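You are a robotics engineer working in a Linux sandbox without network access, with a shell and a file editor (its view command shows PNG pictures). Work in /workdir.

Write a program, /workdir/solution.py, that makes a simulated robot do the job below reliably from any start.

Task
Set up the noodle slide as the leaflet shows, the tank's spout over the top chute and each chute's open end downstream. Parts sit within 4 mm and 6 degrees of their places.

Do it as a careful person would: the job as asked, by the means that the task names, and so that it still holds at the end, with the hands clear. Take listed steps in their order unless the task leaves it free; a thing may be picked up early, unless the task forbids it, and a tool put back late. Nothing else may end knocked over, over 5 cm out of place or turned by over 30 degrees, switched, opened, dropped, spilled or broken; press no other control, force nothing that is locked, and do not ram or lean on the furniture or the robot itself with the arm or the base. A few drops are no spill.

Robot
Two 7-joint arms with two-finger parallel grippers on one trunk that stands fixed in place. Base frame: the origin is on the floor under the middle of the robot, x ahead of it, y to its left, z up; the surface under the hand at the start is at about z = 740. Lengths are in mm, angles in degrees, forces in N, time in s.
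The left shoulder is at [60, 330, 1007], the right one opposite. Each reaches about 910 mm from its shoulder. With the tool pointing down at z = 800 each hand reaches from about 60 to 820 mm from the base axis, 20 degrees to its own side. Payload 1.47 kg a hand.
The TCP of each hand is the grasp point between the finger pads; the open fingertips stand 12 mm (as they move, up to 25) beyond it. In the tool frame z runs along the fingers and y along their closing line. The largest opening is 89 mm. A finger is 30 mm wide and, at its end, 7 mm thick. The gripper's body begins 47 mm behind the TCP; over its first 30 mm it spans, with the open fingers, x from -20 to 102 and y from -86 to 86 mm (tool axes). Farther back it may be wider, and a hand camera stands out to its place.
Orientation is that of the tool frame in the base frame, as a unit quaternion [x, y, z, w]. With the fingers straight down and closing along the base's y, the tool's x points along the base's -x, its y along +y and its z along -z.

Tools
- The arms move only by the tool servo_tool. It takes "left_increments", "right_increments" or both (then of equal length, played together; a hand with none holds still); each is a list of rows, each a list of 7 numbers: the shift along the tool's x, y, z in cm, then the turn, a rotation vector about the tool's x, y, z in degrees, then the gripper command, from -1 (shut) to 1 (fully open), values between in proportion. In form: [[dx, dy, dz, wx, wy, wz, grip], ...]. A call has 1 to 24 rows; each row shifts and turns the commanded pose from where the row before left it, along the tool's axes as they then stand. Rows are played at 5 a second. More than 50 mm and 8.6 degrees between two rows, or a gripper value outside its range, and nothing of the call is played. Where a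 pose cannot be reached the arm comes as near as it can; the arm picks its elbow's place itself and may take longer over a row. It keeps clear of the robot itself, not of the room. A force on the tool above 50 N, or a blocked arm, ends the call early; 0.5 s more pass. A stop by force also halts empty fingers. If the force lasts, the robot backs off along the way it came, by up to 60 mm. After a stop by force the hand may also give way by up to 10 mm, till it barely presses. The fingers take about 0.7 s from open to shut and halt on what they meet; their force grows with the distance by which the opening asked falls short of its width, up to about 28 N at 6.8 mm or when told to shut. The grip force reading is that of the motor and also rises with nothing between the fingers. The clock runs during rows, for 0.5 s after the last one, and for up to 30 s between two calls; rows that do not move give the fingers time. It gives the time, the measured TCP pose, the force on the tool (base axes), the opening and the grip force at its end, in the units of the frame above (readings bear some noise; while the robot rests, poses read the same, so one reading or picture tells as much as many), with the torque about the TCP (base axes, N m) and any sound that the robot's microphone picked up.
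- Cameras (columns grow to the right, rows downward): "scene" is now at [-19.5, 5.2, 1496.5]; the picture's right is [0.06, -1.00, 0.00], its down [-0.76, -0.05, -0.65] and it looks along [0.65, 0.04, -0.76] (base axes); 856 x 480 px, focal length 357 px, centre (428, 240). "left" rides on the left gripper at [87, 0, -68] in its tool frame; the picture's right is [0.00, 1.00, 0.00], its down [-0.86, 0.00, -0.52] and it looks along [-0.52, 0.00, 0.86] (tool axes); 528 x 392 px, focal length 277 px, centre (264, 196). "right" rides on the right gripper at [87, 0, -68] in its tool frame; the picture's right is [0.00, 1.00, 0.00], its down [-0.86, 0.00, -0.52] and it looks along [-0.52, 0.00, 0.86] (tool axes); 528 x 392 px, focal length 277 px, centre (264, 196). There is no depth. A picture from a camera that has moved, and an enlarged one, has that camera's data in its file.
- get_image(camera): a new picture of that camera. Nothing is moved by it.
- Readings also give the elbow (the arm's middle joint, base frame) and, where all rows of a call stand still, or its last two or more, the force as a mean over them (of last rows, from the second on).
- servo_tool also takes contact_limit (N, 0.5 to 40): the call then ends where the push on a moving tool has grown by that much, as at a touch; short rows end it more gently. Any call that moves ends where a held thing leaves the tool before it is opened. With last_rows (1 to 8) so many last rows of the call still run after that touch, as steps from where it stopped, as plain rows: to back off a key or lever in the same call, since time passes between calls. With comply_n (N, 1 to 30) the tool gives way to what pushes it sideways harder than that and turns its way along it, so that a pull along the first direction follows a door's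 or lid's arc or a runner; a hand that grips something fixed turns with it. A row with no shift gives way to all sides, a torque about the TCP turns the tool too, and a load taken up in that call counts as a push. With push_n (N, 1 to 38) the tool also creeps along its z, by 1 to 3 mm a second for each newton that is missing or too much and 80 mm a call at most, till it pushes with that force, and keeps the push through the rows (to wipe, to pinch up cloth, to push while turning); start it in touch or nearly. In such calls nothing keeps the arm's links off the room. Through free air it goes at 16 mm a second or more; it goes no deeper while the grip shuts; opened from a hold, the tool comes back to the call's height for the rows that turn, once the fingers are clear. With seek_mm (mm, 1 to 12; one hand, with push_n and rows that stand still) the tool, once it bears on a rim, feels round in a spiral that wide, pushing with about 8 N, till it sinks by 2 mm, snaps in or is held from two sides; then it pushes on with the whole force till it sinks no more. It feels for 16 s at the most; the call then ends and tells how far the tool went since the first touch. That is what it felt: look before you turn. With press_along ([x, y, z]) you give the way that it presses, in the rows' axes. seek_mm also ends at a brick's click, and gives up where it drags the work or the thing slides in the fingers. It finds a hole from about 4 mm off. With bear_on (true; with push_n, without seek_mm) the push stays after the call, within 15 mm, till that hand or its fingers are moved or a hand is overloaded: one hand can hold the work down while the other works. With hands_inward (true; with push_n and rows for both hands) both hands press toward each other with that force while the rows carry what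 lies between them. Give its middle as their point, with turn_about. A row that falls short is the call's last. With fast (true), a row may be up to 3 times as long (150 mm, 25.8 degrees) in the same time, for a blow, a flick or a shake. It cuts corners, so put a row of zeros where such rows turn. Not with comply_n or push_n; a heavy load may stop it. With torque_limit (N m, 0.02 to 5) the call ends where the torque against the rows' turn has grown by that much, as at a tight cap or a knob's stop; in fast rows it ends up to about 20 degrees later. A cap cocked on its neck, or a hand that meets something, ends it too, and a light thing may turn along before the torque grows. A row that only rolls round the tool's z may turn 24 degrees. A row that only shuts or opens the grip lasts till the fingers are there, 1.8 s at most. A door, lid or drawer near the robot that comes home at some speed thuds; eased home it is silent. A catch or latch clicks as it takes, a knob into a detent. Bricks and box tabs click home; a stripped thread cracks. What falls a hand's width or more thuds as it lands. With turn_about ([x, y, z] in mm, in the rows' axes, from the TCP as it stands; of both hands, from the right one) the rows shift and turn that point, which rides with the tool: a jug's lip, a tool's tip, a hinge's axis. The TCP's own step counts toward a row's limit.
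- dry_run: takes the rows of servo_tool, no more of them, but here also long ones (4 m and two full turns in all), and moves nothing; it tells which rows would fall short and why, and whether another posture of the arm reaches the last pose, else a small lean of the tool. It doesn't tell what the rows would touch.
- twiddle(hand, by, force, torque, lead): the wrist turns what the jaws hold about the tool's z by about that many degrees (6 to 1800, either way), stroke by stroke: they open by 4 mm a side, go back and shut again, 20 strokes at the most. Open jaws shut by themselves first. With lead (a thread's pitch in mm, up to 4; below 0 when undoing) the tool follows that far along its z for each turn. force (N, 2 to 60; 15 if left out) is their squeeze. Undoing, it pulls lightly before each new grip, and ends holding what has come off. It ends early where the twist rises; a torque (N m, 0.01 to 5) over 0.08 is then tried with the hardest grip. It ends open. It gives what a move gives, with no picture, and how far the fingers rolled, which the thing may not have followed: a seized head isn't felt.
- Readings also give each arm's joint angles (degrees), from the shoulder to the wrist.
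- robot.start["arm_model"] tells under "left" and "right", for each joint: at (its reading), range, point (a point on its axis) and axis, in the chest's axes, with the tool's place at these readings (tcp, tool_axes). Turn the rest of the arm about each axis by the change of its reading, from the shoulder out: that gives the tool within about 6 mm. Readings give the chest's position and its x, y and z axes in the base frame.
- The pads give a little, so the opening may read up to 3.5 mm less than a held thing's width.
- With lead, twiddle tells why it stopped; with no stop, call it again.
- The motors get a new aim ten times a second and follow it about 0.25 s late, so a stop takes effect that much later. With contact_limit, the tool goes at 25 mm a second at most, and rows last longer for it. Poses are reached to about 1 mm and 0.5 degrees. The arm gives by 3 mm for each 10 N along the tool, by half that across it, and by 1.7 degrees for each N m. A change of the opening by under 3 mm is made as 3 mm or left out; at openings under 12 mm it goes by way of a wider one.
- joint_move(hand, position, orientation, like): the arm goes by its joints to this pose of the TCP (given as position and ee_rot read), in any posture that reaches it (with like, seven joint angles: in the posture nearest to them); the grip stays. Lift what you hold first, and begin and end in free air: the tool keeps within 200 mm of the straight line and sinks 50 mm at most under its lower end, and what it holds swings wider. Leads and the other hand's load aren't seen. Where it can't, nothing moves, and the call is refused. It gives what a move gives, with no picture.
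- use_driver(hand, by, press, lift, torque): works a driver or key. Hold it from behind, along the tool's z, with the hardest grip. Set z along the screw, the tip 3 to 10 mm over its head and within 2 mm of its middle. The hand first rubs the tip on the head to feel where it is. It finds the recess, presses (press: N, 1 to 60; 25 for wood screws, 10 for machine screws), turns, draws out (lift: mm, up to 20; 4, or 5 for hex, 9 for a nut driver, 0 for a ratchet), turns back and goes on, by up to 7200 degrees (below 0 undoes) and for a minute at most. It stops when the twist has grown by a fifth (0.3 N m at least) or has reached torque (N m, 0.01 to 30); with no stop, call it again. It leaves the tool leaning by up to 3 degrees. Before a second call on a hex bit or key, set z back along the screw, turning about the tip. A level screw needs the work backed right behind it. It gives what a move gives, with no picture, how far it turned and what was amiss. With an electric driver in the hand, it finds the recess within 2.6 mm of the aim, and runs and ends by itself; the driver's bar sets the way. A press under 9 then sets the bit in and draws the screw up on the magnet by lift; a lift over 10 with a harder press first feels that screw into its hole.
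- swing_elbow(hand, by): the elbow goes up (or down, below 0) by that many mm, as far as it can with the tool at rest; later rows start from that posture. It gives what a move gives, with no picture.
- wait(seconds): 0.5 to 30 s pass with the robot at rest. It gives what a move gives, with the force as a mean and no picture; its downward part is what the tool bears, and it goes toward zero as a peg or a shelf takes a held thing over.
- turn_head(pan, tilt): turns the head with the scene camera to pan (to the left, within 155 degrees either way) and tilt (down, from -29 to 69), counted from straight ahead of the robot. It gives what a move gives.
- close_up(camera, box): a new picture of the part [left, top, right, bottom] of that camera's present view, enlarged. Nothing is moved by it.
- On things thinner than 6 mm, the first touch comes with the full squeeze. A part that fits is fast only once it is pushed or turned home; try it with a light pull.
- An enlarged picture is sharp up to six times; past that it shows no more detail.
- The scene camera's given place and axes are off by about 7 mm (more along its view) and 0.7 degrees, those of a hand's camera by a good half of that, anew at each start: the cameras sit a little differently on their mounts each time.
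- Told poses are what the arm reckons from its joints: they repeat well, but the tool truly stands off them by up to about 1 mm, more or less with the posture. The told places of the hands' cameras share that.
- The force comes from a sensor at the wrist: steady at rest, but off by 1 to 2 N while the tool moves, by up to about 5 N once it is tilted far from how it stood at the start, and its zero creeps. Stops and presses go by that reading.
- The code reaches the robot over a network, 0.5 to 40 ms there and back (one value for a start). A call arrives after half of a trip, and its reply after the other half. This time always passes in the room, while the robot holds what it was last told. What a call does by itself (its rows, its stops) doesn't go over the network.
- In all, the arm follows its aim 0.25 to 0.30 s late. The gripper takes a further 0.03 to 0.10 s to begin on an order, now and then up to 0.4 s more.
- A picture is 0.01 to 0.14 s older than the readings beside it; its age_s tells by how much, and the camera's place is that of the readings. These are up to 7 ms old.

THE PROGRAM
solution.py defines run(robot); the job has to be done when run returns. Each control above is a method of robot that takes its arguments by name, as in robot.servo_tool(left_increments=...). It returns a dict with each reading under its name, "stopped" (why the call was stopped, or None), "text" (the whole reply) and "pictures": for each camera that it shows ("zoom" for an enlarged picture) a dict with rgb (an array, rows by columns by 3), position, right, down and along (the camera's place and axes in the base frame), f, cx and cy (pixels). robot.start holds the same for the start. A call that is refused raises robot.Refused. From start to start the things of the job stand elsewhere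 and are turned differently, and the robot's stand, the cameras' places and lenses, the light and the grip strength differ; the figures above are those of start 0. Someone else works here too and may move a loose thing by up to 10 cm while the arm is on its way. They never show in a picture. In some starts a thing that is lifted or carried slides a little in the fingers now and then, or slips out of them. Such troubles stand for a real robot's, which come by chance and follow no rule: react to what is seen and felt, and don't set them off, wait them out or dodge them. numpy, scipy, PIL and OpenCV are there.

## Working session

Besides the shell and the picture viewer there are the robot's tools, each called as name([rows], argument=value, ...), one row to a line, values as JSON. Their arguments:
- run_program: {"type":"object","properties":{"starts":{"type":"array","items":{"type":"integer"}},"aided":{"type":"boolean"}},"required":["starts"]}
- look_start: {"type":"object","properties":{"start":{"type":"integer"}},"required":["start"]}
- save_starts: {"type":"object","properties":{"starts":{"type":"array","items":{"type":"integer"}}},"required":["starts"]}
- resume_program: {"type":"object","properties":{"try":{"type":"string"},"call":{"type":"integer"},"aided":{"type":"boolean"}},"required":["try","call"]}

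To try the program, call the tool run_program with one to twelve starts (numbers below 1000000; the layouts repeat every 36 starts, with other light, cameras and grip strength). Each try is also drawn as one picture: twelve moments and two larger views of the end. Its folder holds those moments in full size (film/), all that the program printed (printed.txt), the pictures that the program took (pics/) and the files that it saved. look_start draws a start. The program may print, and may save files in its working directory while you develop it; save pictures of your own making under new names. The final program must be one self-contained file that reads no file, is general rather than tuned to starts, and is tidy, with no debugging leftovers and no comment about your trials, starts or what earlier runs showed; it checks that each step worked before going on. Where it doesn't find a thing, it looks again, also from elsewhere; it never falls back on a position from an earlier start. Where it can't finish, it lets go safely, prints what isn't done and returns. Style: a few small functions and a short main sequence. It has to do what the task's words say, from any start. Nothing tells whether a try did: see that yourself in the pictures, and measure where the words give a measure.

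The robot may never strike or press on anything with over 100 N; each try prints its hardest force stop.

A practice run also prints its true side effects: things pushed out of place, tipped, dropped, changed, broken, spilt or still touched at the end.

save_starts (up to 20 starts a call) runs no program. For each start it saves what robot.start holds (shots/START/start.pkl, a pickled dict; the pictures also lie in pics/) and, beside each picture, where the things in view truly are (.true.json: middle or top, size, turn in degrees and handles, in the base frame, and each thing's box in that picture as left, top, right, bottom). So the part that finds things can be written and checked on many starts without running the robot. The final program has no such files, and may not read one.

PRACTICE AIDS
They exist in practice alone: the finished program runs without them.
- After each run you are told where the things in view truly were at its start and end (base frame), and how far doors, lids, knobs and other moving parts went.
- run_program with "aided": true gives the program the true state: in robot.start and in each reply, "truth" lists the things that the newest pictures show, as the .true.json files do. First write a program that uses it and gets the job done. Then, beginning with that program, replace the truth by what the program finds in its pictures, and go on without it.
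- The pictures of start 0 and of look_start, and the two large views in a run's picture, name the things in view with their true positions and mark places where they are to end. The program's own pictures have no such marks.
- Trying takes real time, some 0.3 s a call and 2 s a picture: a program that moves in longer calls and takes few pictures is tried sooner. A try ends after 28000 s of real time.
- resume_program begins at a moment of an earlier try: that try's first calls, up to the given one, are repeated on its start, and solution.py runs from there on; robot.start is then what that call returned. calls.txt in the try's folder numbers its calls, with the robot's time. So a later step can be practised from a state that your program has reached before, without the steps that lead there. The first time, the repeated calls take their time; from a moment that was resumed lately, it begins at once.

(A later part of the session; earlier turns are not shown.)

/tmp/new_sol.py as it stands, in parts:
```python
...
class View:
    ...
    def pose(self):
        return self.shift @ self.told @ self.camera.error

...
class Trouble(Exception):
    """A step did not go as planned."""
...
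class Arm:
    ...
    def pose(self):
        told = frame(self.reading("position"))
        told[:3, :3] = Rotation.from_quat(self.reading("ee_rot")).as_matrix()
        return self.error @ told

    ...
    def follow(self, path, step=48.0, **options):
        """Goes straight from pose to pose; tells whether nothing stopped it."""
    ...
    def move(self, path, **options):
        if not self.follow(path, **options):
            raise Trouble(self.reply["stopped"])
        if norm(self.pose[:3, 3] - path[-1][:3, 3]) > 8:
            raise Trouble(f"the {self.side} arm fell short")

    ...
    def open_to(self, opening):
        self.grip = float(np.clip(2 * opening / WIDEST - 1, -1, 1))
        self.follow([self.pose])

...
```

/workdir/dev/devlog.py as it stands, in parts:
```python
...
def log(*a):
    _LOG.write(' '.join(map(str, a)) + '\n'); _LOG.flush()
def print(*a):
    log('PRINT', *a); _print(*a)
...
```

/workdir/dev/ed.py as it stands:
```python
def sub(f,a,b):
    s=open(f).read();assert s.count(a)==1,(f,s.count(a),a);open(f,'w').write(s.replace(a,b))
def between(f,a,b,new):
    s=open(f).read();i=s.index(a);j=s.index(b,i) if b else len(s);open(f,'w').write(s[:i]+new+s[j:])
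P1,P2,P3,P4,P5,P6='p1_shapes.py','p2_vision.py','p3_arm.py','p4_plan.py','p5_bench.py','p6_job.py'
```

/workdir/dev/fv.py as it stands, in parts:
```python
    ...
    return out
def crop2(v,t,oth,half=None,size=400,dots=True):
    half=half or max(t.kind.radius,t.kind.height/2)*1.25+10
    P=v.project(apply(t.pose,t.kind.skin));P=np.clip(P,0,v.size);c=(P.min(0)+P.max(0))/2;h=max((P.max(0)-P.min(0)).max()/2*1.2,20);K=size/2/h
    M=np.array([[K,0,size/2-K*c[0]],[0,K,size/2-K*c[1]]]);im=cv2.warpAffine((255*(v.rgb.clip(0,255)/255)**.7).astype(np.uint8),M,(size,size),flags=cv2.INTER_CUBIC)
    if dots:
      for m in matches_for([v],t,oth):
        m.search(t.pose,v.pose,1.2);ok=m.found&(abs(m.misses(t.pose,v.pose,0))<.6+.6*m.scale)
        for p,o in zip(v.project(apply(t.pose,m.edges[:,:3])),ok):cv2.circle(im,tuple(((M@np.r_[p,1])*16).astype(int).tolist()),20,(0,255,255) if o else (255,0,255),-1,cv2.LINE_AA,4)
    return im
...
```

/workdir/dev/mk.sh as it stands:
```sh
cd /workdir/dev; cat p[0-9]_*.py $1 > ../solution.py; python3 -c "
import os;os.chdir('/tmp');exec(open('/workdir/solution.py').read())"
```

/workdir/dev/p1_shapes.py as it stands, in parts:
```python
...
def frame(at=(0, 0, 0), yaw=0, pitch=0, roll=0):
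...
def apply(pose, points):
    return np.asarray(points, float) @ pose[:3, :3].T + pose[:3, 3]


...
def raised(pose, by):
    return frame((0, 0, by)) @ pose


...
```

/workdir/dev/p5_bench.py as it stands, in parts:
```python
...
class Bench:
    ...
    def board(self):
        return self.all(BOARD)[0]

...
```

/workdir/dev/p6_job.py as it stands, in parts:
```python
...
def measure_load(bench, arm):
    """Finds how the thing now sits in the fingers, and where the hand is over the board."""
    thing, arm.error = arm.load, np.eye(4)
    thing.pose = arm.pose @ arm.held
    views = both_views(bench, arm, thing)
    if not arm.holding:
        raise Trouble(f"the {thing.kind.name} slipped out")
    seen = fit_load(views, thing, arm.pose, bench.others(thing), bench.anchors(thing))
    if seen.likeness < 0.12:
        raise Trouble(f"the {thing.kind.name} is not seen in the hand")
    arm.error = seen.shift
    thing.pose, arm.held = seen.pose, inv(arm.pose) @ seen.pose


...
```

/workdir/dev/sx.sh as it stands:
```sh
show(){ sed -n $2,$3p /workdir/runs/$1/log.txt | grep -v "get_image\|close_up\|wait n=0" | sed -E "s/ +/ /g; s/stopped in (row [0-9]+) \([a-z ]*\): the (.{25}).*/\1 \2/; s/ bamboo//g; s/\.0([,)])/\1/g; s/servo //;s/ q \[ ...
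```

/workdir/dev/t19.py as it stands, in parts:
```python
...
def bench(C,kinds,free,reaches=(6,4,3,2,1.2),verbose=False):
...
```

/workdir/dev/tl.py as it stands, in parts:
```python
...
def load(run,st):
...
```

```bash
cd /workdir/dev; grep -n "MOVE\|PRINT" ../runs/026_start80/log.txt | cut -c1-150; n=$(grep -n MOVE ../runs/026_start80/log.txt | sed -n 3p | cut -d: -f1); sh sx.sh 026_start80 1 $n | cut -c1-170 | grep "FIT\|  *T \|contact" | head -70
```

```text
50:MOVE toppled long chute left cost 83 sink 0 [ -16.  332. -196.  -59.   -9.    3.] [726.9 506.7 761.3] cpu 309
154:MOVE toppled long chute left cost 37 sink 0 [  21.  680. -214.    9.    7.   -0.] [784.4 430.2 747.6] cpu 614
207:MOVE long chute left cost 5 sink 10.0 [  10.  360. -220.   -2.   -0.    0.] [399.9  -8.1 824. ] cpu 623
259:MOVE short chute left cost 24 sink 10.0 [  31.  417. -220.    9.   -0.    0.] [ 477.1 -105.5  868. ] cpu 626
391:MOVE short chute right cost 3 sink 10.0 [ 28. 472. -90. -30.  -0.  -1.] [ 477.1 -105.5  868. ] cpu 654
441:MOVE long chute left cost 24 sink 10.0 [   8.  739. -221.  -45.   25.    0.] [524.9  18.2 912. ] cpu 656
490:MOVE tank left cost 6 sink 10.0 [  14.  580. -207.  -89.   -0.    0.] [529.2 178.6 954. ] cpu 665
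546:MOVE lid left cost 22 sink 7 [ -60.  676. -227.   -0.   -0.    0.] [ 528.9  179.2 1017. ] cpu 666
599:PRINT The noodle slide is set up.
 FIT0 check long chute sup 0.04 n352 [0.] d [ 0.13 1.68 0.01 0. 0. -0.54] at [492.8 298.1 740.3] tilt 0.0 sh [0. 0. 0.]
 FIT1 follow_thing toppled long chute sup 0.92 n62 [0.3] d [-0.82 -0.67 -0.13 -0.59 0.13 0.03] at [444.7 262.4 789.4] tilt 143.3 sh [0. 0. 0.]
 c56 t=701.3 n=8 l [378, 236.9, 810.5] F [-0.1, 0.6, 0.2] w 44.4 {'contact_limit': 6} 
 FIT2 follow_thing toppled long chute sup 0.74 n27 [] d [ 0.12 -1.1 -0.06 0.1 0.78 0.23] at [445.1 261.3 789.4] tilt 143.6 sh [0. 0. 0.]
 T [('long chute', (449, 247, 799), -166, 143)]
 FIT3 measure_load toppled long chute sup 0.85 n74 [0.6] d [-1.76 -0.5 2.23 1.09 -0.27 0.17] at [444.8 262.4 820.7] tilt 143.9 sh [ 1. -0.2 0.1]
 T [('long chute', (449, 248, 959), -166, 143)]
 T [('long chute', (751, 519, 982), -60, 89)]
 T [('long chute', (748, 520, 774), -60, 89)]
 FIT4 measure_load toppled long chute sup 0.75 n51 [0.5] d [ 0.1 -0.13 -1.23 0.27 1.54 0.06] at [724.6 505.7 775.1] tilt 88.5 sh [0. 0. 0.]
 T [('long chute', (749, 520, 764), -60, 91)]
 T [('long chute', (750, 521, 765), -60, 91)]
 FIT5 measure_load toppled long chute sup 0.88 n43 [0.7] d [ 0.57 0.07 1.5 0.24 -2.69 0.02] at [727.4 507. 765.7] tilt 92.8 sh [0. 0. 0.]
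 T [('long chute', (750, 521, 768), -60, 88)]
 FIT6 measure_load toppled long chute sup 0.74 n50 [0.6] d [-0.24 0.06 0.25 0.04 -0.3 0.08] at [726.6 506.9 766.9] tilt 90.2 sh [0. 0. 0.]
 T [('long chute', (751, 521, 768), -60, 87)]
 T [('long chute', (750, 520, 768), -60, 88)]
 T [('long chute', (749, 521, 768), -60, 88)]
 T [('long chute', (750, 521, 769), -60, 87)]
 c84 t=728.2 n=6 l [748.6, 438.6, 783.0] F [0.3, 0.7, 0.9] w 24.0 {'contact_limit': 5} row 6 force on the tool changed
 T [('long chute', (751, 521, 761), -60, 87)]
 T [('long chute', (751, 521, 761), -60, 85)]
 c86 t=731.3 n=7 l [725.7, 426.4, 807.4] F [0.3, 0.4, 0.8] w 44.4 {'contact_limit': 6} 
 FIT7 follow_thing toppled long chute sup 0.74 n82 [0.] d [-0.97 1.11 -1.48 -1.06 3.26 -0.25] at [727.5 506.7 760.1] tilt 86.5 sh [0. 0. 0.]
 c141 t=879.8 n=8 l [698.4, 570.6, 792.4] F [0.2, 0.1, 0.2] w 44.4 {'contact_limit': 6} 
 FIT8 follow_thing toppled long chute sup 0.61 n46 [0.5] d [-1.09 -0.72 -2.17 -1.41 -1.1 0.89] at [726.6 505.6 757.9] tilt 86.3 sh [0. 0. 0.]
 T [('long chute', (751, 520, 761), -60, 85)]
 T [('long chute', (751, 520, 793), -60, 85)]
 FIT9 measure_load toppled long chute sup 0.76 n106 [0.8] d [ 2.82 1.44 -1.64 0.87 1.59 0.86] at [729.3 505.8 790.7] tilt 84.7 sh [2.3 0. 0.6]
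 T [('long chute', (788, 443, 827), -29, 26)]
 T [('long chute', (788, 440, 783), -29, 26)]
 T [('long chute', (788, 441, 783), -29, 26)]
 FIT10 measure_load toppled long chute sup 0.56 n59 [0.6] d [ 0.67 -0.19 0.48 -0. 0.31 0.19] at [782.8 430.4 758.4] tilt 25.0 sh [0.3 0.5 0.2]
 T [('long chute', (790, 440, 777), -29, 26)]
 FIT11 measure_load toppled long chute sup 0.60 n57 [0.6] d [ 0.21 -0.04 0.66 0.01 0. -0.02] at [784.3 430.1 752.8] tilt 24.9 sh [0.2 0.4 0.2]
 c158 t=893.1 n=5 l [709.9, 441.2, 770.9] F [0.7, 1, 1.4] w 24.0 {'contact_limit': 5} row 5 force on the tool changed
 T [('long chute', (790, 441, 772), -29, 26)]
 T [('long chute', (792, 438, 767), -37, 2)]
 c160 t=896.0 n=7 l [694.7, 414.1, 786.9] F [0.5, 1.9, 0.4] w 43.5 {'contact_limit': 6} 
 T [('long chute', (791, 437, 766), -37, 0)]
```

```bash
cd /workdir/dev; n=$(grep -n "PRINT" ../runs/023_start74/log.txt | head -1 | cut -d: -f1); sh sx.sh 023_start74 $((n-12)) $((n+4))
```

```text
 FIT7 transfer pail sup 0.93 n121 [0.7] d [ 0.23 -0.21 -0.16 0.18 0.19 -0.02] at [531.2 165.9 764.1] tilt 0.1 sh [ 1. -0.7 -0.2]
MOVE strainer right cost 8 sink 26 [ -4. 500. -220. 34. -0. 0.] [531.2 165.8 783. ] cpu 39
 c77 t=141.7 n=1 r [485.3, 178.4, 882.9] F [0.3, -0.2, -0.2] w 42.0 
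 c78 t=145.7 n=17 r [558.8, -367.8, 881.1] F [0.3, -0.3, -0.7] w 42.0 
 c79 t=146.4 n=1 r [559.2, -367.9, 857.7] F [0.3, 0, 0.2] w 42.0 
 FIT8 follow_thing strainer sup 0.89 n47 [0.9] d [-1.99 1.19 0.19 0. 0. 0. ] at [ 579.8 -406.7 740.2] tilt 0.0 sh [0. 0. 0.]
 c82 t=150.6 n=8 r [557, -368.4, 801.4] F [0.1, -0.5, -0.4] w 42.0 {'contact_limit': 6} row 8 force on the tool changed
 T [('woven strainer', (551, -323, 760), -75, 0)]
PRINT row 8 force on the tool changed
 c83 t=152.2 n=5 r [556.6, -368.1, 871.5] F [-0.2, -0.5, 0.0] w 42.0 
 c86 t=155.1 n=7 r [558.4, -368.4, 1150.0] F [0.6, 0, -0.3] w 42.0 
```

```bash
cd /workdir/dev; sh sx.sh 026_start80 270 392 | cut -c1-175 | grep -v "n=2 l" | head -90
```

```text
 FIT19 follow_thing short chute sup 0.86 n66 [0.9] d [ 0.02 -0.26 -0.33 0. 0. -0.03] at [413.7 547.3 739.8] tilt 0.0 sh [0. 0. 0.]
 c213 t=970.6 n=1 l [413.3, 547.5, 787.1] F [0.4, 0, 0.0] w 43.5 
 T [('short chute', (414, 548, 765), 40, 0)]
 c214 t=972.0 n=4 l [413, 547.8, 819.3] F [0.1, -0.3, -0.4] w 43.5 
 T [('short chute', (414, 548, 797), 40, 0)]
 T [('short chute', (413, 548, 797), 40, 0)]
 FIT20 measure_load short chute sup 0.82 n138 [0.9] d [ 0.75 -0.88 0.25 0.31 0.35 -0.08] at [414.2 547.4 772.3] tilt 0.5 sh [ 0.8 -0.1 0.4]
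 c218 t=975.2 n=6 l [412.7, 546.3, 1036.7] F [0.1, -0.3, -0.1] w 43.5 
 T [('short chute', (413, 547, 1014), 40, 0)]
 c219 t=980.6 n=24 l [545.4, 41.5, 1034.0] F [0.3, 0.2, -0.5] w 43.5 
 T [('short chute', (545, 41, 1012), -137, 0)]
 c220 t=982.4 n=6 l [476.1, -105.3, 1034.0] F [0, 0.1, -0.5] w 43.5 
 T [('short chute', (475, -105, 1012), 179, 1)]
 c221 t=983.5 n=3 l [475.2, -107.1, 937.5] F [0.2, 0, -0.2] w 43.5 
 T [('short chute', (474, -107, 915), 178, 0)]
 T [('short chute', (474, -107, 914), 178, 1)]
 FIT21 measure_load short chute sup 0.68 n96 [0.8] d [ 2.96 0.69 -1.21 0.31 -1.39 -0.14] at [ 470.9 -107.1 889.1] tilt 1.4 sh [-1. -0.1 0.3]
 T [('short chute', (480, -105, 909), 179, 1)]
 T [('short chute', (480, -106, 910), 179, 1)]
 T [('short chute', (480, -105, 909), 179, 1)]
 FIT22 measure_load short chute sup 0.68 n103 [0.7] d [ 1.2 0.41 -0.77 0.05 -0.75 -0.17] at [ 476.2 -105.6 882.4] tilt 1.0 sh [-0.8 0.2 0.1]
 FIT23 measure_load short chute sup 0.73 n110 [0.8] d [ 1.19 0.45 -0.83 9.23 -0.86 -0.02] at [ 476.1 -104.9 882.3] tilt 1.2 sh [-0.7 0.2 0. ]
 T [('short chute', (480, -105, 911), 179, 2)]
 T [('short chute', (480, -106, 910), 179, 2)]
 T [('short chute', (480, -106, 911), 179, 2)]
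 c235 t=1001.4 n=11 l [480.3, -105.2, 924.3] F [-0.1, 0.1, -0.5] w 43.5 {'contact_limit': 5} row 8 force on the tool changed
 T [('medium post', (442, -104, 812), -62, 0), ('short chute', (479, -105, 903), 179, 1)]
 c236 t=1002.1 n=1 l [479.9, -105.1, 933.3] F [0.3, 0, -0.3] w 43.5 
 T [('medium post', (443, -104, 812), -62, 0), ('short chute', (479, -105, 911), 179, 1)]
 FIT24 measure_load short chute sup 0.68 n105 [0.7] d [ 0.39 -0.3 -0.22 -0.43 -3.28 -0.03] at [ 474.5 -104.7 884.6] tilt 3.4 sh [-0.7 -0.1 -0.1]
 T [('short chute', (480, -106, 911), 179, 2)]
 FIT25 measure_load short chute sup 0.58 n110 [0.6] d [ 0.79 0.38 -0.77 0.3 -1.26 0.09] at [ 475.8 -106.1 883. ] tilt 1.4 sh [-0.6 0.2 -0.3]
 T [('short chute', (481, -105, 912), 179, 4)]
 T [('short chute', (481, -104, 912), 179, 3)]
 T [('short chute', (480, -106, 911), 179, 4)]
 T [('short chute', (481, -106, 912), 179, 3)]
 c248 t=1018.3 n=11 l [479.6, -106.3, 926.4] F [0.1, 0, -0.7] w 43.5 {'contact_limit': 5} row 8 force on the tool changed
 T [('medium post', (442, -105, 812), -62, 1), ('short chute', (479, -106, 905), 179, 0)]
 c249 t=1019.1 n=1 l [479.5, -105.8, 933.8] F [0.4, -0.2, -0.4] w 43.5 
 T [('medium post', (443, -104, 812), -62, 0), ('short chute', (479, -106, 913), 179, 0)]
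 T [('short chute', (479, -106, 912), 179, 0)]
 FIT26 measure_load short chute sup 0.54 n123 [0.7] d [ 0.32 -0.13 0.87 -0.59 -1.54 0.05] at [ 475.7 -105.3 885.3] tilt 1.9 sh [-1.1 -0.2 -0.1]
 T [('short chute', (479, -105, 911), 179, 2)]
 T [('short chute', (481, -105, 912), 179, 2)]
 T [('short chute', (479, -105, 912), 179, 2)]
 T [('short chute', (479, -106, 911), 179, 2)]
 FIT27 measure_load short chute sup 0.51 n126 [0.7] d [ 0.99 0.08 0.07 -0.23 -0.17 0. ] at [ 476.5 -106. 884.2] tilt 0.4 sh [-1. 0.1 -0.1]
 FIT28 measure_load short chute sup 0.57 n128 [0.7] d [ 0.99 0.08 0.22 10.62 -0.05 -0.08] at [ 476.6 -106.7 884.4] tilt 0.5 sh [-1.2 0. 0.1]
 T [('short chute', (481, -105, 911), 179, 2)]
 T [('short chute', (480, -105, 911), 179, 2)]
 c263 t=1036.7 n=10 l [479.5, -105.8, 924.5] F [0.4, 0, -0.4] w 43.5 {'contact_limit': 5} row 7 force on the tool changed
 T [('short chute', (479, -106, 904), 179, 1)]
 c264 t=1037.4 n=1 l [479.8, -105.4, 932.0] F [0.1, -0.1, -0.6] w 43.5 
 T [('short chute', (479, -105, 912), 179, 1)]
 T [('short chute', (479, -106, 912), 179, 1)]
 FIT29 measure_load short chute sup 0.63 n126 [0.8] d [ 1.81 0.09 2.84 0.35 -0.86 0.25] at [ 476. -106. 886.8] tilt 1.1 sh [-1.1 -0.2 0. ]
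 FIT30 measure_load short chute sup 0.68 n129 [0.8] d [ 1.82 0.12 2.81 9.94 -0.86 0.34] at [ 475.9 -105.7 886.7] tilt 1.0 sh [-1.1 -0.2 0. ]
 T [('short chute', (480, -105, 909), 179, 0)]
 T [('short chute', (480, -106, 909), 178, 0)]
 T [('short chute', (479, -105, 909), 178, 0)]
 T [('short chute', (480, -105, 908), 179, 0)]
 FIT31 measure_load short chute sup 0.64 n117 [0.8] d [ 1.14 0.1 -0.02 0.06 -0.02 -0.03] at [ 477.2 -105.5 883.3] tilt 0.2 sh [-1.1 0.1 -0.2]
 c275 t=1052.6 n=10 l [480.8, -106, 914.5] F [-0.3, -0.2, 0.7] w 43.5 {'contact_limit': 5} row 10 force on the tool changed
 T [('medium post', (444, -105, 812), -62, 1), ('medium post', (514, -106, 812), -2, 1), ('short chute', (480, -106, 894), 178, 0)]
 c276 t=1053.6 n=1 l [480.6, -105.1, 914.5] F [0, -0.4, 0.1] w 64.5 
 T [('medium post', (443, -104, 812), -62, 0), ('medium post', (513, -106, 812), -2, 0), ('short chute', (478, -105, 894), 179, 0)]
 c277 t=1055.2 n=5 l [480.1, -104.5, 984.9] F [0.2, -0.3, 0.3] w 64.5 
 FIT32 confirm short chute sup 0.83 n160 [1.] d [-2.5 0.48 1.28 -0.82 0.21 0.07] at [ 475.3 -105.4 870.6] tilt 0.6 sh [-0.6 0.1 -0.2]
MOVE short chute right cost 3 sink 10.0 [ 28. 472. -90. -30. -0. -1.] [ 477.1 -105.5 868. ] cpu 654
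 c281 t=1058.4 n=5 l [480.5, -104.5, 1149.4] F [-0.1, -0.2, 0.1] w 64.5 
```

```bash
cd /workdir/dev; sed -i 's/def crop2(v,t,oth,half=None,size=400/def crop2(v,t,oth,half=None,size=640/; s/m.png.,4)/m.png'"'"',3)/' fv.py; python3 fv.py 026_start80:21,27,32; cat pecks.py
```

```text
import sys,re
for run in sys.argv[1:]:
    out=[];cur=None
    for l in open(f'/workdir/runs/{run}/log.txt'):
        if l.startswith('MOVE'):
            m=re.match(r'MOVE (.*) (left|right) cost (\S+) sink (\S+) \[(.*?)\]',l);cur=[''.join(w[0]+w[-1] for w in m[1].split()),m[2][0],int(m[3]),m[4]=='0',0,0,m[5].split()[4].rstrip('.'),''];out.append(cur)
        elif cur and "'contact_limit': 5" in l:cur[4]+=1
        elif cur and l.startswith('PRINT') and 'set up' not in l:cur[7]+='!'
    print(run[4:],' '.join(f"{'R:' if c[3] else ''}{c[0]}{'' if c[4]==1 else '*%d'%c[4]}{'(c%d p%s)'%(c[2],c[6]) if c[2]>45 else ''}{c[7]}" for c in out))
```

View /workdir/pics/m.png

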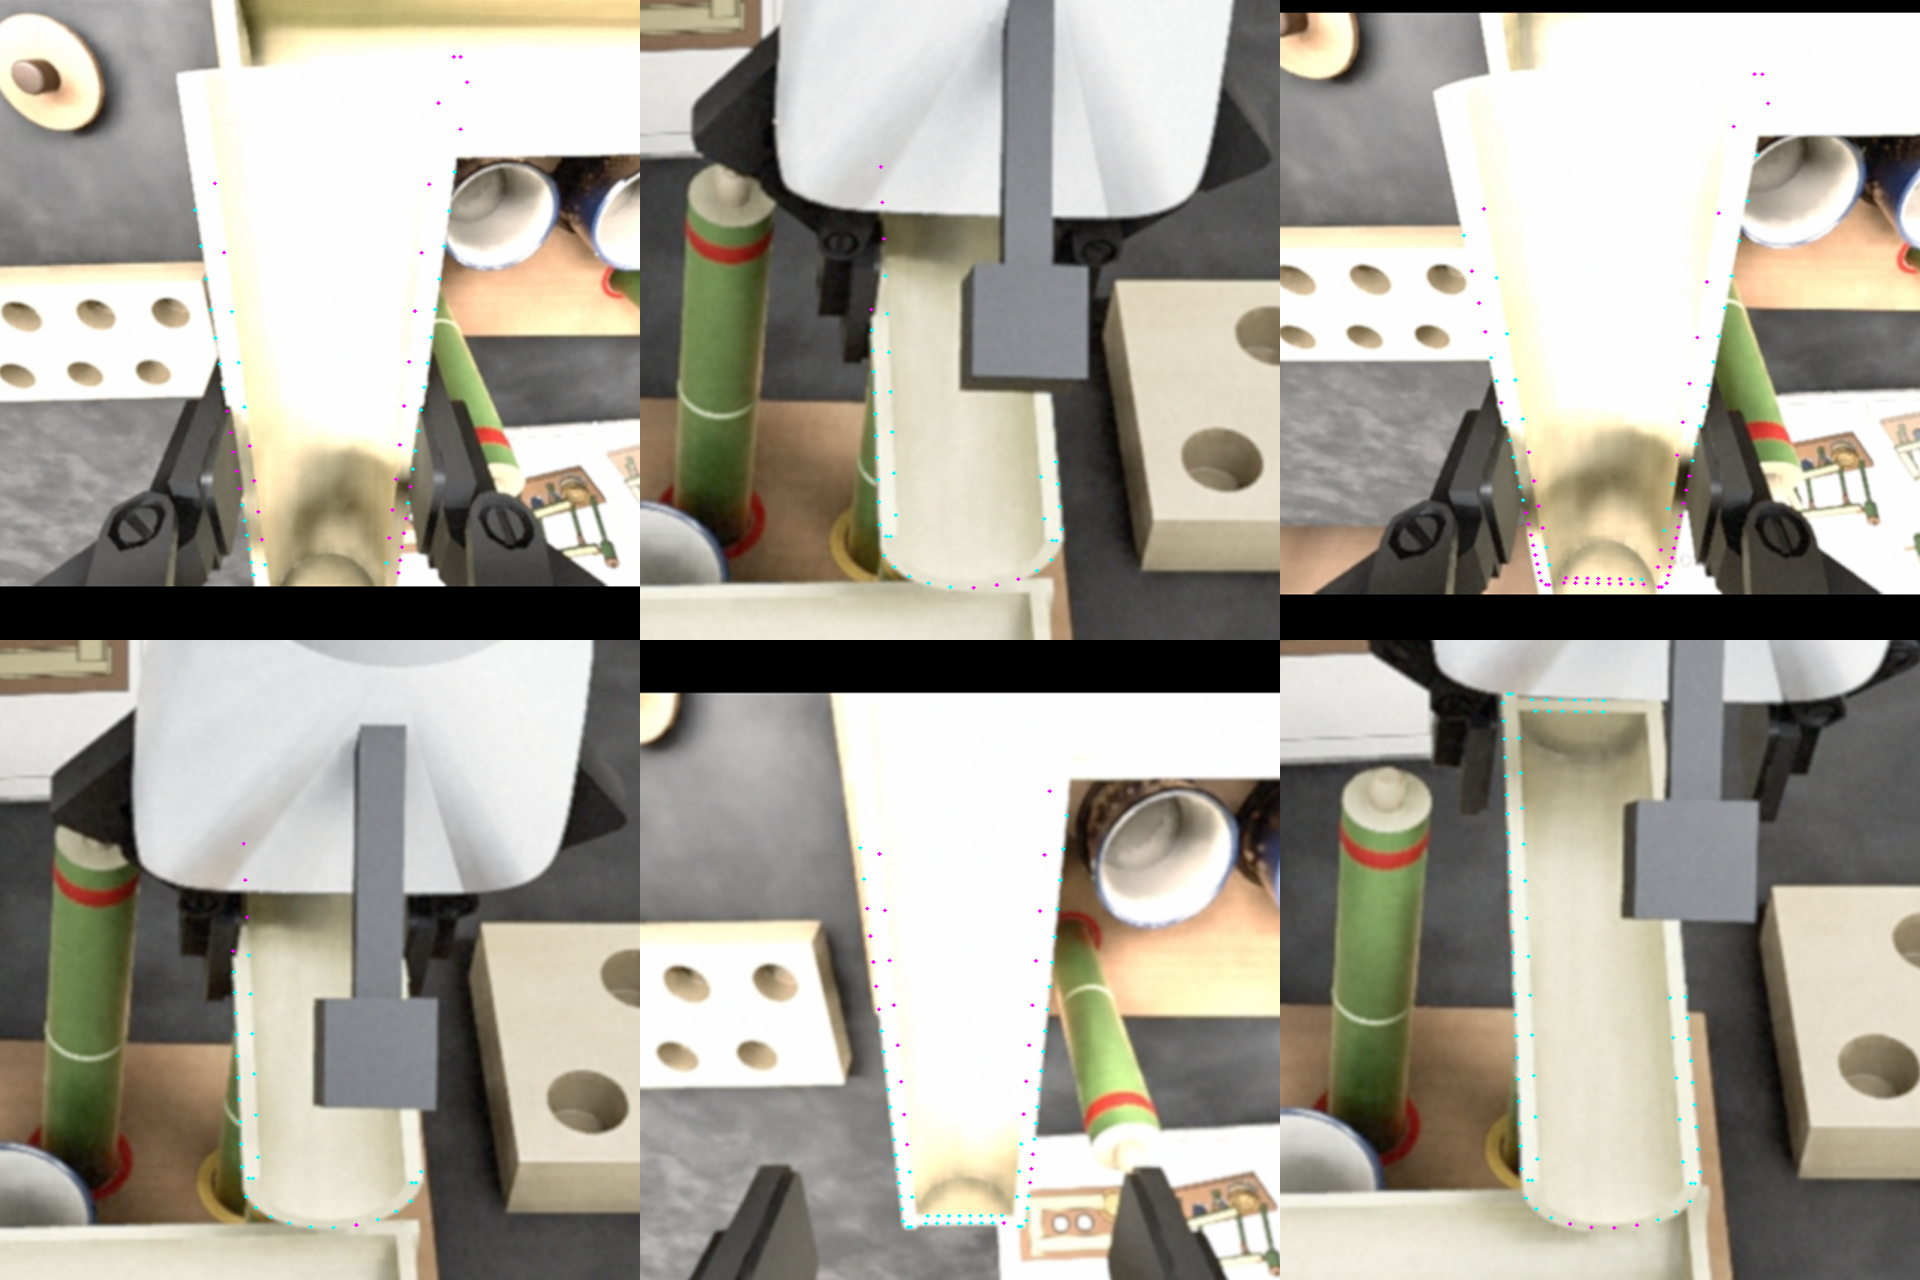

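```bash
cd /workdir/dev; cat > e.py <<'E'
from ed import *
sub(P6,'''        thing.pose = arm.pose @ arm.held
        if thing.pose[2, 3] - goal[2, 3] < (sink / 2 or 12):
            return
        arm.move([raised(arm.pose, goal[2, 3] + sink + 6 - thing.pose[2, 3])], step=10)
''','''        height = (arm.pose @ arm.held - goal)[2, 3]
        if height < (sink / 2 or 12):
            thing.pose = goal
            return
        arm.move([raised(arm.pose, sink + 6 - height)], step=10)
''')
E
python3 e.py; cat > drophook.py <<'E'

# ---- development: makes things fall from the hand while they are lifted
_carry = carry
DONE = set()
def carry(bench, arm, goal, height):
    global RNG
    if 'RNG' not in globals(): RNG = np.random.default_rng(int(abs(bench.board.pose[0, 3]) * 1000) % 99991)
    name = arm.load.kind.name
    if name not in DONE and 'toppled' not in name and RNG.random() < DROP_P.get(name.split()[-1], 0):
        DONE.add(name); h = RNG.uniform(*DROP_H.get(name.split()[-1], (20, 90))); log('DROP', name, h)
        arm.follow([raised(arm.pose, h)])
        kick = frame(apply(frame(yaw=RNG.uniform(0, 360)), (RNG.uniform(5, 30), 0, 20)))
        arm.grip = 1.0
        arm.follow([kick @ arm.pose @ frame(roll=RNG.uniform(-16, 16), pitch=RNG.uniform(-8, 8))], step=25); arm.follow([arm.pose] * 3); arm.open_to(0)
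        raise Trouble('dropped ' + name)
    DONE.add(name)
    return _carry(bench, arm, goal, height)
DROP_P = {'cup': .7, 'tank': .7, 'lid': .9, 'chute': .6, 'pail': .3, 'strainer': .5}
DROP_H = {'chute': (60, 170), 'tank': (60, 180), 'lid': (80, 220)}
E
sh mk.sh "devlog.py drophook.py"
```

```text
(no output)
```

run_program(starts=[37,38,40,43,44,47], aided=true)

```text
start 37: the program ran to its end; ended at 1141 s after 815 calls; force stops 0; side effects: none; picture: runs/027_start37/film.png
truly, at the start (base frame, mm): noodle slide board middle [557.0, 10.0, 754.0], turned -88.0 degrees; short bamboo post middle [820.0, -308.0, 784.0], turned 165.0 degrees; short bamboo post middle [732.0, -115.0, 784.0], turned -69.0 degrees; medium bamboo post middle [649.0, -367.0, 812.0], turned -89.0 degrees; medium bamboo post middle [650.0, -417.0, 812.0], turned -89.0 degrees; long bamboo post middle [700.0, -291.0, 834.0], turned -89.0 degrees; long bamboo post middle [701.0, -341.0, 834.0], turned -89.0 degrees; longest bamboo post middle [702.0, -391.0, 855.0], turned -89.0 degrees; long bamboo chute middle [582.0, 246.0, 766.0], turned -180.0 degrees; short bamboo chute middle [544.0, 452.0, 765.0], turned 170.0 degrees; long bamboo chute middle [514.0, 318.0, 766.0], turned -176.0 degrees; catch pail middle [507.0, -299.0, 762.0], turned -92.0 degrees; woven strainer middle [492.0, -438.0, 760.0], turned 160.0 degrees; dipping cup middle [457.0, -583.0, 765.0], turned -136.0 degrees; dipping cup middle [377.0, -92.0, 765.0], turned 50.0 degrees; bamboo water tank middle [848.0, 315.0, 775.0], turned 89.0 degrees
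truly, at the end (base frame, mm): noodle slide board middle [557.0, 10.0, 754.0], turned -88.0 degrees; short bamboo post middle [493.0, 36.0, 790.0], turned -148.0 degrees; short bamboo post middle [499.0, -102.0, 790.0], turned -52.0 degrees; medium bamboo post middle [546.0, -126.0, 812.0], turned -72.0 degrees; medium bamboo post middle [615.0, -123.0, 812.0], turned -12.0 degrees; long bamboo post middle [616.0, 73.0, 834.0], turned -57.0 degrees; long bamboo post middle [622.0, -68.0, 834.0], turned -14.0 degrees; longest bamboo post middle [612.0, 162.0, 855.0], turned -42.0 degrees; long bamboo chute middle [496.0, -33.0, 850.0], turned 93.0 degrees; short bamboo chute middle [580.0, -124.0, 894.0], turned -177.0 degrees; long bamboo chute middle [618.0, 2.0, 938.0], turned -88.0 degrees; catch pail middle [504.0, 125.0, 786.0], turned -61.0 degrees; woven strainer middle [504.0, 126.0, 803.0], turned -166.0 degrees; dipping cup middle [558.0, 28.0, 789.0], turned -28.0 degrees; dipping cup middle [562.0, -46.0, 789.0], turned 82.0 degrees; bamboo water tank middle [612.0, 145.0, 989.0], turned -88.0 degrees
dropped strainer
dropped long chute
dropped lid
no lid is to be found
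no lid is to be found
Not in place: lid

start 38: the program ran to its end; ended at 1085 s after 834 calls; force stops 0; side effects: none; picture: runs/027_start38/film.png
truly, at the start (base frame, mm): noodle slide board middle [577.0, 47.0, 754.0], turned -91.0 degrees; short bamboo post middle [410.0, 61.0, 784.0], turned 153.0 degrees; short bamboo post middle [460.0, -508.0, 784.0], turned 64.0 degrees; medium bamboo post middle [701.0, -347.0, 812.0], turned -87.0 degrees; medium bamboo post middle [703.0, -397.0, 812.0], turned -87.0 degrees; long bamboo post middle [749.0, -270.0, 834.0], turned -87.0 degrees; long bamboo post middle [751.0, -320.0, 834.0], turned -87.0 degrees; longest bamboo post middle [754.0, -369.0, 855.0], turned -87.0 degrees; long bamboo chute middle [561.0, 283.0, 766.0], turned -178.0 degrees; short bamboo chute middle [570.0, 571.0, 765.0], turned -140.0 degrees; long bamboo chute middle [496.0, 403.0, 766.0], turned -170.0 degrees; catch pail middle [538.0, -233.0, 762.0], turned -83.0 degrees; woven strainer middle [580.0, -408.0, 760.0], turned -91.0 degrees; dipping cup middle [401.0, -161.0, 765.0], turned 77.0 degrees; dipping cup middle [410.0, -329.0, 765.0], turned 42.0 degrees; bamboo water tank middle [682.0, 435.0, 775.0], turned 91.0 degrees
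truly, at the end (base frame, mm): noodle slide board middle [577.0, 47.0, 754.0], turned -91.0 degrees; short bamboo post middle [516.0, 78.0, 790.0], turned 122.0 degrees; short bamboo post middle [514.0, -63.0, 790.0], turned 126.0 degrees; medium bamboo post middle [559.0, -88.0, 812.0], turned -88.0 degrees; long bamboo post middle [640.0, 107.0, 834.0], turned 2.0 degrees; long bamboo post middle [639.0, -34.0, 834.0], turned 2.0 degrees; longest bamboo post middle [641.0, 196.0, 855.0], turned -27.0 degrees; long bamboo chute middle [639.0, 36.0, 938.0], turned -90.0 degrees; short bamboo chute middle [594.0, -88.0, 894.0], turned 180.0 degrees; long bamboo chute middle [515.0, 8.0, 850.0], turned 89.0 degrees; catch pail middle [531.0, 166.0, 786.0], turned 3.0 degrees; woven strainer middle [531.0, 166.0, 803.0], turned -1.0 degrees; dipping cup middle [580.0, -9.0, 789.0], turned 106.0 degrees; dipping cup middle [580.0, 65.0, 789.0], turned 117.0 degrees; bamboo water tank middle [640.0, 179.0, 989.0], turned -91.0 degrees; tank lid middle [642.0, 197.0, 1031.0], turned 98.0 degrees
dropped pail
stopped in row 7 (right hand): the force on the tool changed by as much as was asked; the commanded pose now lies on the row's line, as far along as the tool got
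stopped in row 6 (right hand): the held thing left the tool; the commanded pose is now the measured one
dropped tank
dropped lid
The noodle slide is set up.

start 40: the program ran to its end; ended at 1176 s after 867 calls; force stops 0; side effects: none; picture: runs/027_start40/film.png
truly, at the start (base frame, mm): noodle slide board middle [531.0, 94.0, 754.0], turned 177.0 degrees; short bamboo post middle [714.0, -203.0, 784.0], turned 25.0 degrees; short bamboo post middle [724.0, -110.0, 784.0], turned -176.0 degrees; medium bamboo post middle [581.0, -197.0, 812.0], turned -90.0 degrees; medium bamboo post middle [581.0, -247.0, 812.0], turned -90.0 degrees; long bamboo post middle [634.0, -122.0, 834.0], turned -90.0 degrees; long bamboo post middle [633.0, -172.0, 834.0], turned -90.0 degrees; longest bamboo post middle [633.0, -222.0, 855.0], turned -90.0 degrees; long bamboo chute middle [471.0, 329.0, 766.0], turned 145.0 degrees; short bamboo chute middle [440.0, 550.0, 765.0], turned 180.0 degrees; long bamboo chute middle [552.0, 474.0, 766.0], turned -176.0 degrees; catch pail middle [480.0, -116.0, 762.0], turned -76.0 degrees; woven strainer middle [562.0, -358.0, 760.0], turned -161.0 degrees; dipping cup middle [367.0, -98.0, 765.0], turned -73.0 degrees; dipping cup middle [360.0, -251.0, 765.0], turned -174.0 degrees; bamboo water tank middle [590.0, 587.0, 775.0], turned 100.0 degrees
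truly, at the end (base frame, mm): noodle slide board middle [531.0, 94.0, 754.0], turned 177.0 degrees; short bamboo post middle [423.0, 161.0, 790.0], turned 98.0 degrees; short bamboo post middle [563.0, 154.0, 790.0], turned -149.0 degrees; medium bamboo post middle [396.0, 117.0, 812.0], turned -33.0 degrees; medium bamboo post middle [393.0, 48.0, 812.0], turned 12.0 degrees; long bamboo post middle [588.0, 30.0, 834.0], turned -123.0 degrees; long bamboo post middle [448.0, 36.0, 834.0], turned -62.0 degrees; longest bamboo post middle [677.0, 26.0, 855.0], turned -78.0 degrees; long bamboo chute middle [494.0, 157.0, 850.0], turned -3.0 degrees; short bamboo chute middle [395.0, 82.0, 894.0], turned 87.0 degrees; long bamboo chute middle [519.0, 34.0, 938.0], turned 177.0 degrees; catch pail middle [650.0, 138.0, 786.0], turned -48.0 degrees; woven strainer middle [650.0, 139.0, 803.0], turned -136.0 degrees; dipping cup middle [549.0, 92.0, 789.0], turned -60.0 degrees; dipping cup middle [476.0, 95.0, 789.0], turned 162.0 degrees; bamboo water tank middle [660.0, 24.0, 989.0], turned -177.0 degrees
dropped cup
dropped short chute
dropped tank
dropped lid
The noodle slide is set up.

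start 43: the program ran to its end; ended at 1314 s after 947 calls; force stops 0; side effects: none; picture: runs/027_start43/film.png
truly, at the start (base frame, mm): noodle slide board middle [510.0, 145.0, 754.0], turned 72.0 degrees; short bamboo post middle [503.0, -425.0, 784.0], turned 87.0 degrees; short bamboo post middle [291.0, -265.0, 784.0], turned 163.0 degrees; medium bamboo post middle [577.0, -255.0, 812.0], turned -92.0 degrees; medium bamboo post middle [575.0, -305.0, 812.0], turned -92.0 degrees; long bamboo post middle [631.0, -182.0, 834.0], turned -92.0 degrees; long bamboo post middle [629.0, -231.0, 834.0], turned -92.0 degrees; longest bamboo post middle [628.0, -281.0, 855.0], turned -92.0 degrees; long bamboo chute middle [466.0, 408.0, 766.0], turned -178.0 degrees; short bamboo chute middle [424.0, 623.0, 765.0], turned 3.0 degrees; long bamboo chute middle [421.0, 491.0, 766.0], turned 172.0 degrees; catch pail middle [420.0, -152.0, 762.0], turned -87.0 degrees; woven strainer middle [466.0, -292.0, 760.0], turned -86.0 degrees; dipping cup middle [280.0, -79.0, 765.0], turned -84.0 degrees; dipping cup middle [289.0, 35.0, 765.0], turned -87.0 degrees; bamboo water tank middle [635.0, 547.0, 775.0], turned -8.0 degrees
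truly, at the end (base frame, mm): noodle slide board middle [510.0, 145.0, 754.0], turned 72.0 degrees; short bamboo post middle [559.0, 98.0, 790.0], turned -110.0 degrees; medium bamboo post middle [568.0, 268.0, 812.0], turned -65.0 degrees; medium bamboo post middle [500.0, 289.0, 812.0], turned -110.0 degrees; long bamboo post middle [432.0, 107.0, 834.0], turned -109.0 degrees; long bamboo post middle [476.0, 240.0, 834.0], turned -50.0 degrees; longest bamboo post middle [404.0, 21.0, 855.0], turned -50.0 degrees; long bamboo chute middle [454.0, 174.0, 938.0], turned 72.0 degrees; short bamboo chute middle [534.0, 278.0, 894.0], turned -18.0 degrees; long bamboo chute middle [582.0, 164.0, 850.0], turned -108.0 degrees; catch pail middle [520.0, 18.0, 786.0], turned -73.0 degrees; woven strainer middle [521.0, 19.0, 803.0], turned -97.0 degrees; dipping cup middle [526.0, 200.0, 789.0], turned -87.0 degrees; dipping cup middle [503.0, 128.0, 789.0], turned -51.0 degrees; bamboo water tank middle [410.0, 38.0, 989.0], turned 72.0 degrees; tank lid middle [405.0, 22.0, 1031.0], turned 89.0 degrees
dropped strainer
dropped cup
dropped long chute
dropped short chute
dropped lid
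The noodle slide is set up.

start 44: the program ran to its end; ended at 1709 s after 1030 calls; force stops 0; side effects: none; picture: runs/027_start44/film.png
truly, at the start (base frame, mm): noodle slide board middle [463.0, 30.0, 754.0], turned -91.0 degrees; short bamboo post middle [493.0, -238.0, 784.0], turned -45.0 degrees; short bamboo post middle [666.0, -116.0, 784.0], turned 84.0 degrees; medium bamboo post middle [544.0, -315.0, 812.0], turned -90.0 degrees; medium bamboo post middle [544.0, -365.0, 812.0], turned -90.0 degrees; long bamboo post middle [596.0, -240.0, 834.0], turned -90.0 degrees; long bamboo post middle [596.0, -290.0, 834.0], turned -90.0 degrees; longest bamboo post middle [596.0, -340.0, 855.0], turned -90.0 degrees; long bamboo chute middle [492.0, 297.0, 766.0], turned 177.0 degrees; short bamboo chute middle [414.0, 548.0, 765.0], turned 41.0 degrees; long bamboo chute middle [412.0, 394.0, 766.0], turned -171.0 degrees; catch pail middle [766.0, -292.0, 762.0], turned -101.0 degrees; woven strainer middle [407.0, -382.0, 760.0], turned 66.0 degrees; dipping cup middle [289.0, -58.0, 765.0], turned 139.0 degrees; dipping cup middle [276.0, -334.0, 765.0], turned 91.0 degrees; bamboo water tank middle [602.0, 472.0, 775.0], turned -179.0 degrees
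truly, at the end (base frame, mm): noodle slide board middle [463.0, 30.0, 754.0], turned -91.0 degrees; short bamboo post middle [398.0, -79.0, 790.0], turned -47.0 degrees; short bamboo post middle [402.0, 62.0, 790.0], turned -157.0 degrees; medium bamboo post middle [443.0, -105.0, 812.0], turned -61.0 degrees; medium bamboo post middle [512.0, -110.0, 813.0], turned 1.0 degrees; long bamboo post middle [527.0, 96.0, 834.0], turned -105.0 degrees; long bamboo post middle [524.0, -43.0, 834.0], turned -58.0 degrees; longest bamboo post middle [529.0, 178.0, 855.0], turned -46.0 degrees; long bamboo chute middle [399.0, -8.0, 850.0], turned 88.0 degrees; short bamboo chute middle [481.0, -77.0, 882.0], turned 174.0 degrees; long bamboo chute middle [524.0, 7.0, 925.0], turned 88.0 degrees; catch pail middle [418.0, 151.0, 786.0], turned -102.0 degrees; woven strainer middle [418.0, 152.0, 803.0], turned 91.0 degrees; dipping cup middle [466.0, 49.0, 789.0], turned 153.0 degrees; dipping cup middle [464.0, -26.0, 789.0], turned 150.0 degrees; bamboo water tank middle [602.0, 472.0, 775.0], turned -179.0 degrees
dropped strainer
dropped long chute
dropped short chute
the left arm fell short
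the long chute did not stay
no medium post is to be found
no medium post is to be found
Not in place: medium post, long post, long post, short chute, long chute, tank, lid

start 47: the program ran to its end; ended at 1027 s after 811 calls; force stops 0; side effects: none; picture: runs/027_start47/film.png
truly, at the start (base frame, mm): noodle slide board middle [593.0, -6.0, 754.0], turned -82.0 degrees; short bamboo post middle [401.0, -350.0, 784.0], turned 177.0 degrees; short bamboo post middle [408.0, -133.0, 784.0], turned -6.0 degrees; medium bamboo post middle [707.0, -370.0, 812.0], turned -113.0 degrees; medium bamboo post middle [688.0, -417.0, 812.0], turned -113.0 degrees; long bamboo post middle [784.0, -322.0, 834.0], turned -113.0 degrees; long bamboo post middle [765.0, -368.0, 834.0], turned -113.0 degrees; longest bamboo post middle [745.0, -414.0, 855.0], turned -113.0 degrees; long bamboo chute middle [568.0, 249.0, 766.0], turned -177.0 degrees; short bamboo chute middle [547.0, 475.0, 765.0], turned -130.0 degrees; long bamboo chute middle [560.0, 323.0, 766.0], turned 180.0 degrees; catch pail middle [537.0, -295.0, 762.0], turned -113.0 degrees; woven strainer middle [580.0, -440.0, 760.0], turned -175.0 degrees; dipping cup middle [414.0, -269.0, 765.0], turned -24.0 degrees; dipping cup middle [437.0, -412.0, 765.0], turned -75.0 degrees; bamboo water tank middle [756.0, 474.0, 775.0], turned -78.0 degrees
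truly, at the end (base frame, mm): noodle slide board middle [593.0, -6.0, 754.0], turned -82.0 degrees; short bamboo post middle [527.0, 16.0, 790.0], turned 110.0 degrees; short bamboo post middle [546.0, -123.0, 790.0], turned -13.0 degrees; medium bamboo post middle [594.0, -142.0, 812.0], turned -75.0 degrees; medium bamboo post middle [663.0, -133.0, 812.0], turned -150.0 degrees; long bamboo post middle [665.0, -77.0, 834.0], turned -91.0 degrees; long bamboo post middle [646.0, 62.0, 834.0], turned -121.0 degrees; longest bamboo post middle [634.0, 151.0, 855.0], turned -76.0 degrees; long bamboo chute middle [656.0, -8.0, 938.0], turned -82.0 degrees; short bamboo chute middle [629.0, -138.0, 894.0], turned -173.0 degrees; long bamboo chute middle [536.0, -54.0, 850.0], turned 98.0 degrees; catch pail middle [530.0, 105.0, 786.0], turned -61.0 degrees; woven strainer middle [530.0, 106.0, 803.0], turned -167.0 degrees; dipping cup middle [593.0, 12.0, 789.0], turned -2.0 degrees; dipping cup middle [603.0, -61.0, 789.0], turned 37.0 degrees; bamboo water tank middle [637.0, 133.0, 989.0], turned -82.0 degrees
dropped pail
dropped strainer
dropped cup
dropped short chute
dropped tank
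dropped lid
The noodle slide is set up.
```

```bash
cd /workdir/dev; python3 pecks.py 027_start37 027_start38 027_start40 027_start43 027_start44 027_start47; cat > drops.py <<'E'
import sys,re,pickle
for run in sys.argv[1:]:
    lines=open(f'/workdir/runs/{run}/log.txt').read().split('\n')
    for i,l in enumerate(lines):
        if l.startswith('DROP'):
            key=l.split()[-2];last=None
            for m in lines[i:]:
                if m.startswith('MOVE'):break
                if m.strip().startswith('T '):
                    f=re.findall(r"\('[^']*%s', \([^)]*\), [^)]*\)"%key,m)
                    if f:last=f
            print(run[4:],l[5:25],last)
E
python3 drops.py 027_start37 027_start38 027_start40 027_start43 027_start44 027_start47;  grep -n "MOVE\|PRINT" ../runs/027_start44/log.txt | cut -c1-150 | tail -12
```

```text
start37 pl sr*0! sr cp cp stpt ltpt mmpt mmpt lgpt lgpt stpt(c47 p25) lgce*0! lgce stce lgce(c52 p-15) R:tk(c52 p25) tk ld*0(c63 p12)!!!!
start38 pl*0! pl*0! pl sr*0! sr cp cp stpt stpt mmpt mmpt lgpt lgpt R:ltpt(c51 p25) ltpt lgce stce lgce tk*0! R:tk(c210 p44) tk ld*0(c89 p38)! ld(c89 p38)
start40 pl sr cp*0! cp cp stpt ltpt mmpt mmpt lgpt lgpt stpt(c46 p12) lgce stce*0! R:tdstce(c53 p6) stce lgce*3 tk*0! tk(c161 p-19) ld*0(c65 p25)! ld(c68 p25)
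start43 pl sr*0! sr cp*0! cp cp stpt ltpt lgpt mmpt lgpt mmpt stpt lgce*0! lgce lgce stce*0! R:tdstce(c83 p-29) R:tdstce(c48 p4) stce lgce tk ld*0! ld
start44 pl sr*0! sr cp cp stpt ltpt mmpt mmpt lgpt lgpt stpt lgce*0! R:tdlgce(c79 p20) R:tdlgce lgce stce*0! stce lgce*0! lgce lgce!!!!
start47 pl*0! pl sr*0! sr cp*0! cp cp stpt ltpt mmpt mmpt stpt lgpt lgpt lgce stce*0! stce(c60 p-30) lgce tk*0! tk ld*0(c73 p38)! ld(c81 p38)
start37 strainer 36.61845191 ["('woven strainer', (500.0, -417.0, 760.0), 163.0, 0)"]
start37 long chute 168.78478 ["('long bamboo chute', (509.0, 327.0, 766.0), -167.0, 0)", "('long bamboo chute', (582.0, 269.0, 770.0), -147.0, 3)"]
start37 lid 119.357756804865 None
start38 pail 33.633833119817 ["('catch pail', (530.0, -195.0, 762.0), -86.0, 0)"]
start38 tank 125.24403450816 ["('bamboo water tank', (632.0, 446.0, 760.0), 81.0, 90)"]
start38 lid 202.051479489423 None
start40 cup 83.2542679002436 ["('dipping cup', (351.0, -248.0, 765.0), 180.0, 0)"]
start40 short chute 158.1277 ["('short bamboo chute', (397.0, 644.0, 760.0), -132.0, 85)"]
start40 tank 120.13862744869 ["('bamboo water tank', (499.0, 519.0, 760.0), 152.0, 90)"]
start40 lid 98.9893024188238 None
start43 strainer 66.17766148 ["('woven strainer', (460.0, -271.0, 760.0), -81.0, 0)"]
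start43 cup 82.2591734924374 ["('dipping cup', (289.0, 34.0, 765.0), -93.0, 0)"]
start43 long chute 71.579401 ["('long bamboo chute', (419.0, 492.0, 766.0), 172.0, 0)"]
start43 short chute 131.9904 ["('short bamboo chute', (422.0, 732.0, 759.0), -11.0, 176)"]
start43 lid 160.755786830333 None
start44 strainer 83.60955868 ["('woven strainer', (411.0, -334.0, 760.0), 77.0, 0)"]
start44 long chute 161.53625 ["('long bamboo chute', (499.0, 351.0, 761.0), -166.0, 85)"]
start44 short chute 93.08092 ["('short bamboo chute', (397.0, 571.0, 765.0), 12.0, 0)"]
start47 pail 57.725834585708 ["('catch pail', (521.0, -242.0, 776.0), -115.0, 19)"]
start47 strainer 74.02144694 ["('woven strainer', (572.0, -391.0, 760.0), -175.0, 0)"]
start47 cup 84.5351116844577 ["('dipping cup', (453.0, -385.0, 765.0), -76.0, 0)"]
start47 short chute 110.9954 ["('short bamboo chute', (542.0, 464.0, 765.0), -131.0, 0)"]
start47 tank 99.734394726153 ["('bamboo water tank', (758.0, 476.0, 775.0), -78.0, 0)"]
start47 lid 212.149458699153 None
914:MOVE long chute right cost 20 sink 10.0 [   8.  684. -220.  115.   -0.    0.] [400.7  -8.4 824. ] cpu 496
969:MOVE short chute left cost 24 sink 10.0 [  32.  414. -220.    9.   -0.    0.] [ 478.8 -104.9  868. ] cpu 498
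997:PRINT dropped short chute
1011:MOVE short chute left cost 25 sink 10.0 [  36.  413. -220.  -23.   -0.    0.] [ 478.8 -104.9  868. ] cpu 509
1066:MOVE long chute left cost 40 sink 10.0 [  10.  355. -221.   -1.   25.    0.] [525.2  18.8 912. ] cpu 517
1091:PRINT the left arm fell short
1151:MOVE long chute left cost 4 sink 10.0 [ -21.  557. -191.   12.  -13.    0.] [525.2  18.8 912. ] cpu 695
1223:MOVE long chute left cost 6 sink 10.0 [-33. 558. -47. -59.   3.   3.] [525.2  18.8 912. ] cpu 708
1283:PRINT the long chute did not stay
1337:PRINT no medium post is to be found
1387:PRINT no medium post is to be found
1437:PRINT Not in place: medium post, long post, long post, short chute, long chute, tank, lid
```

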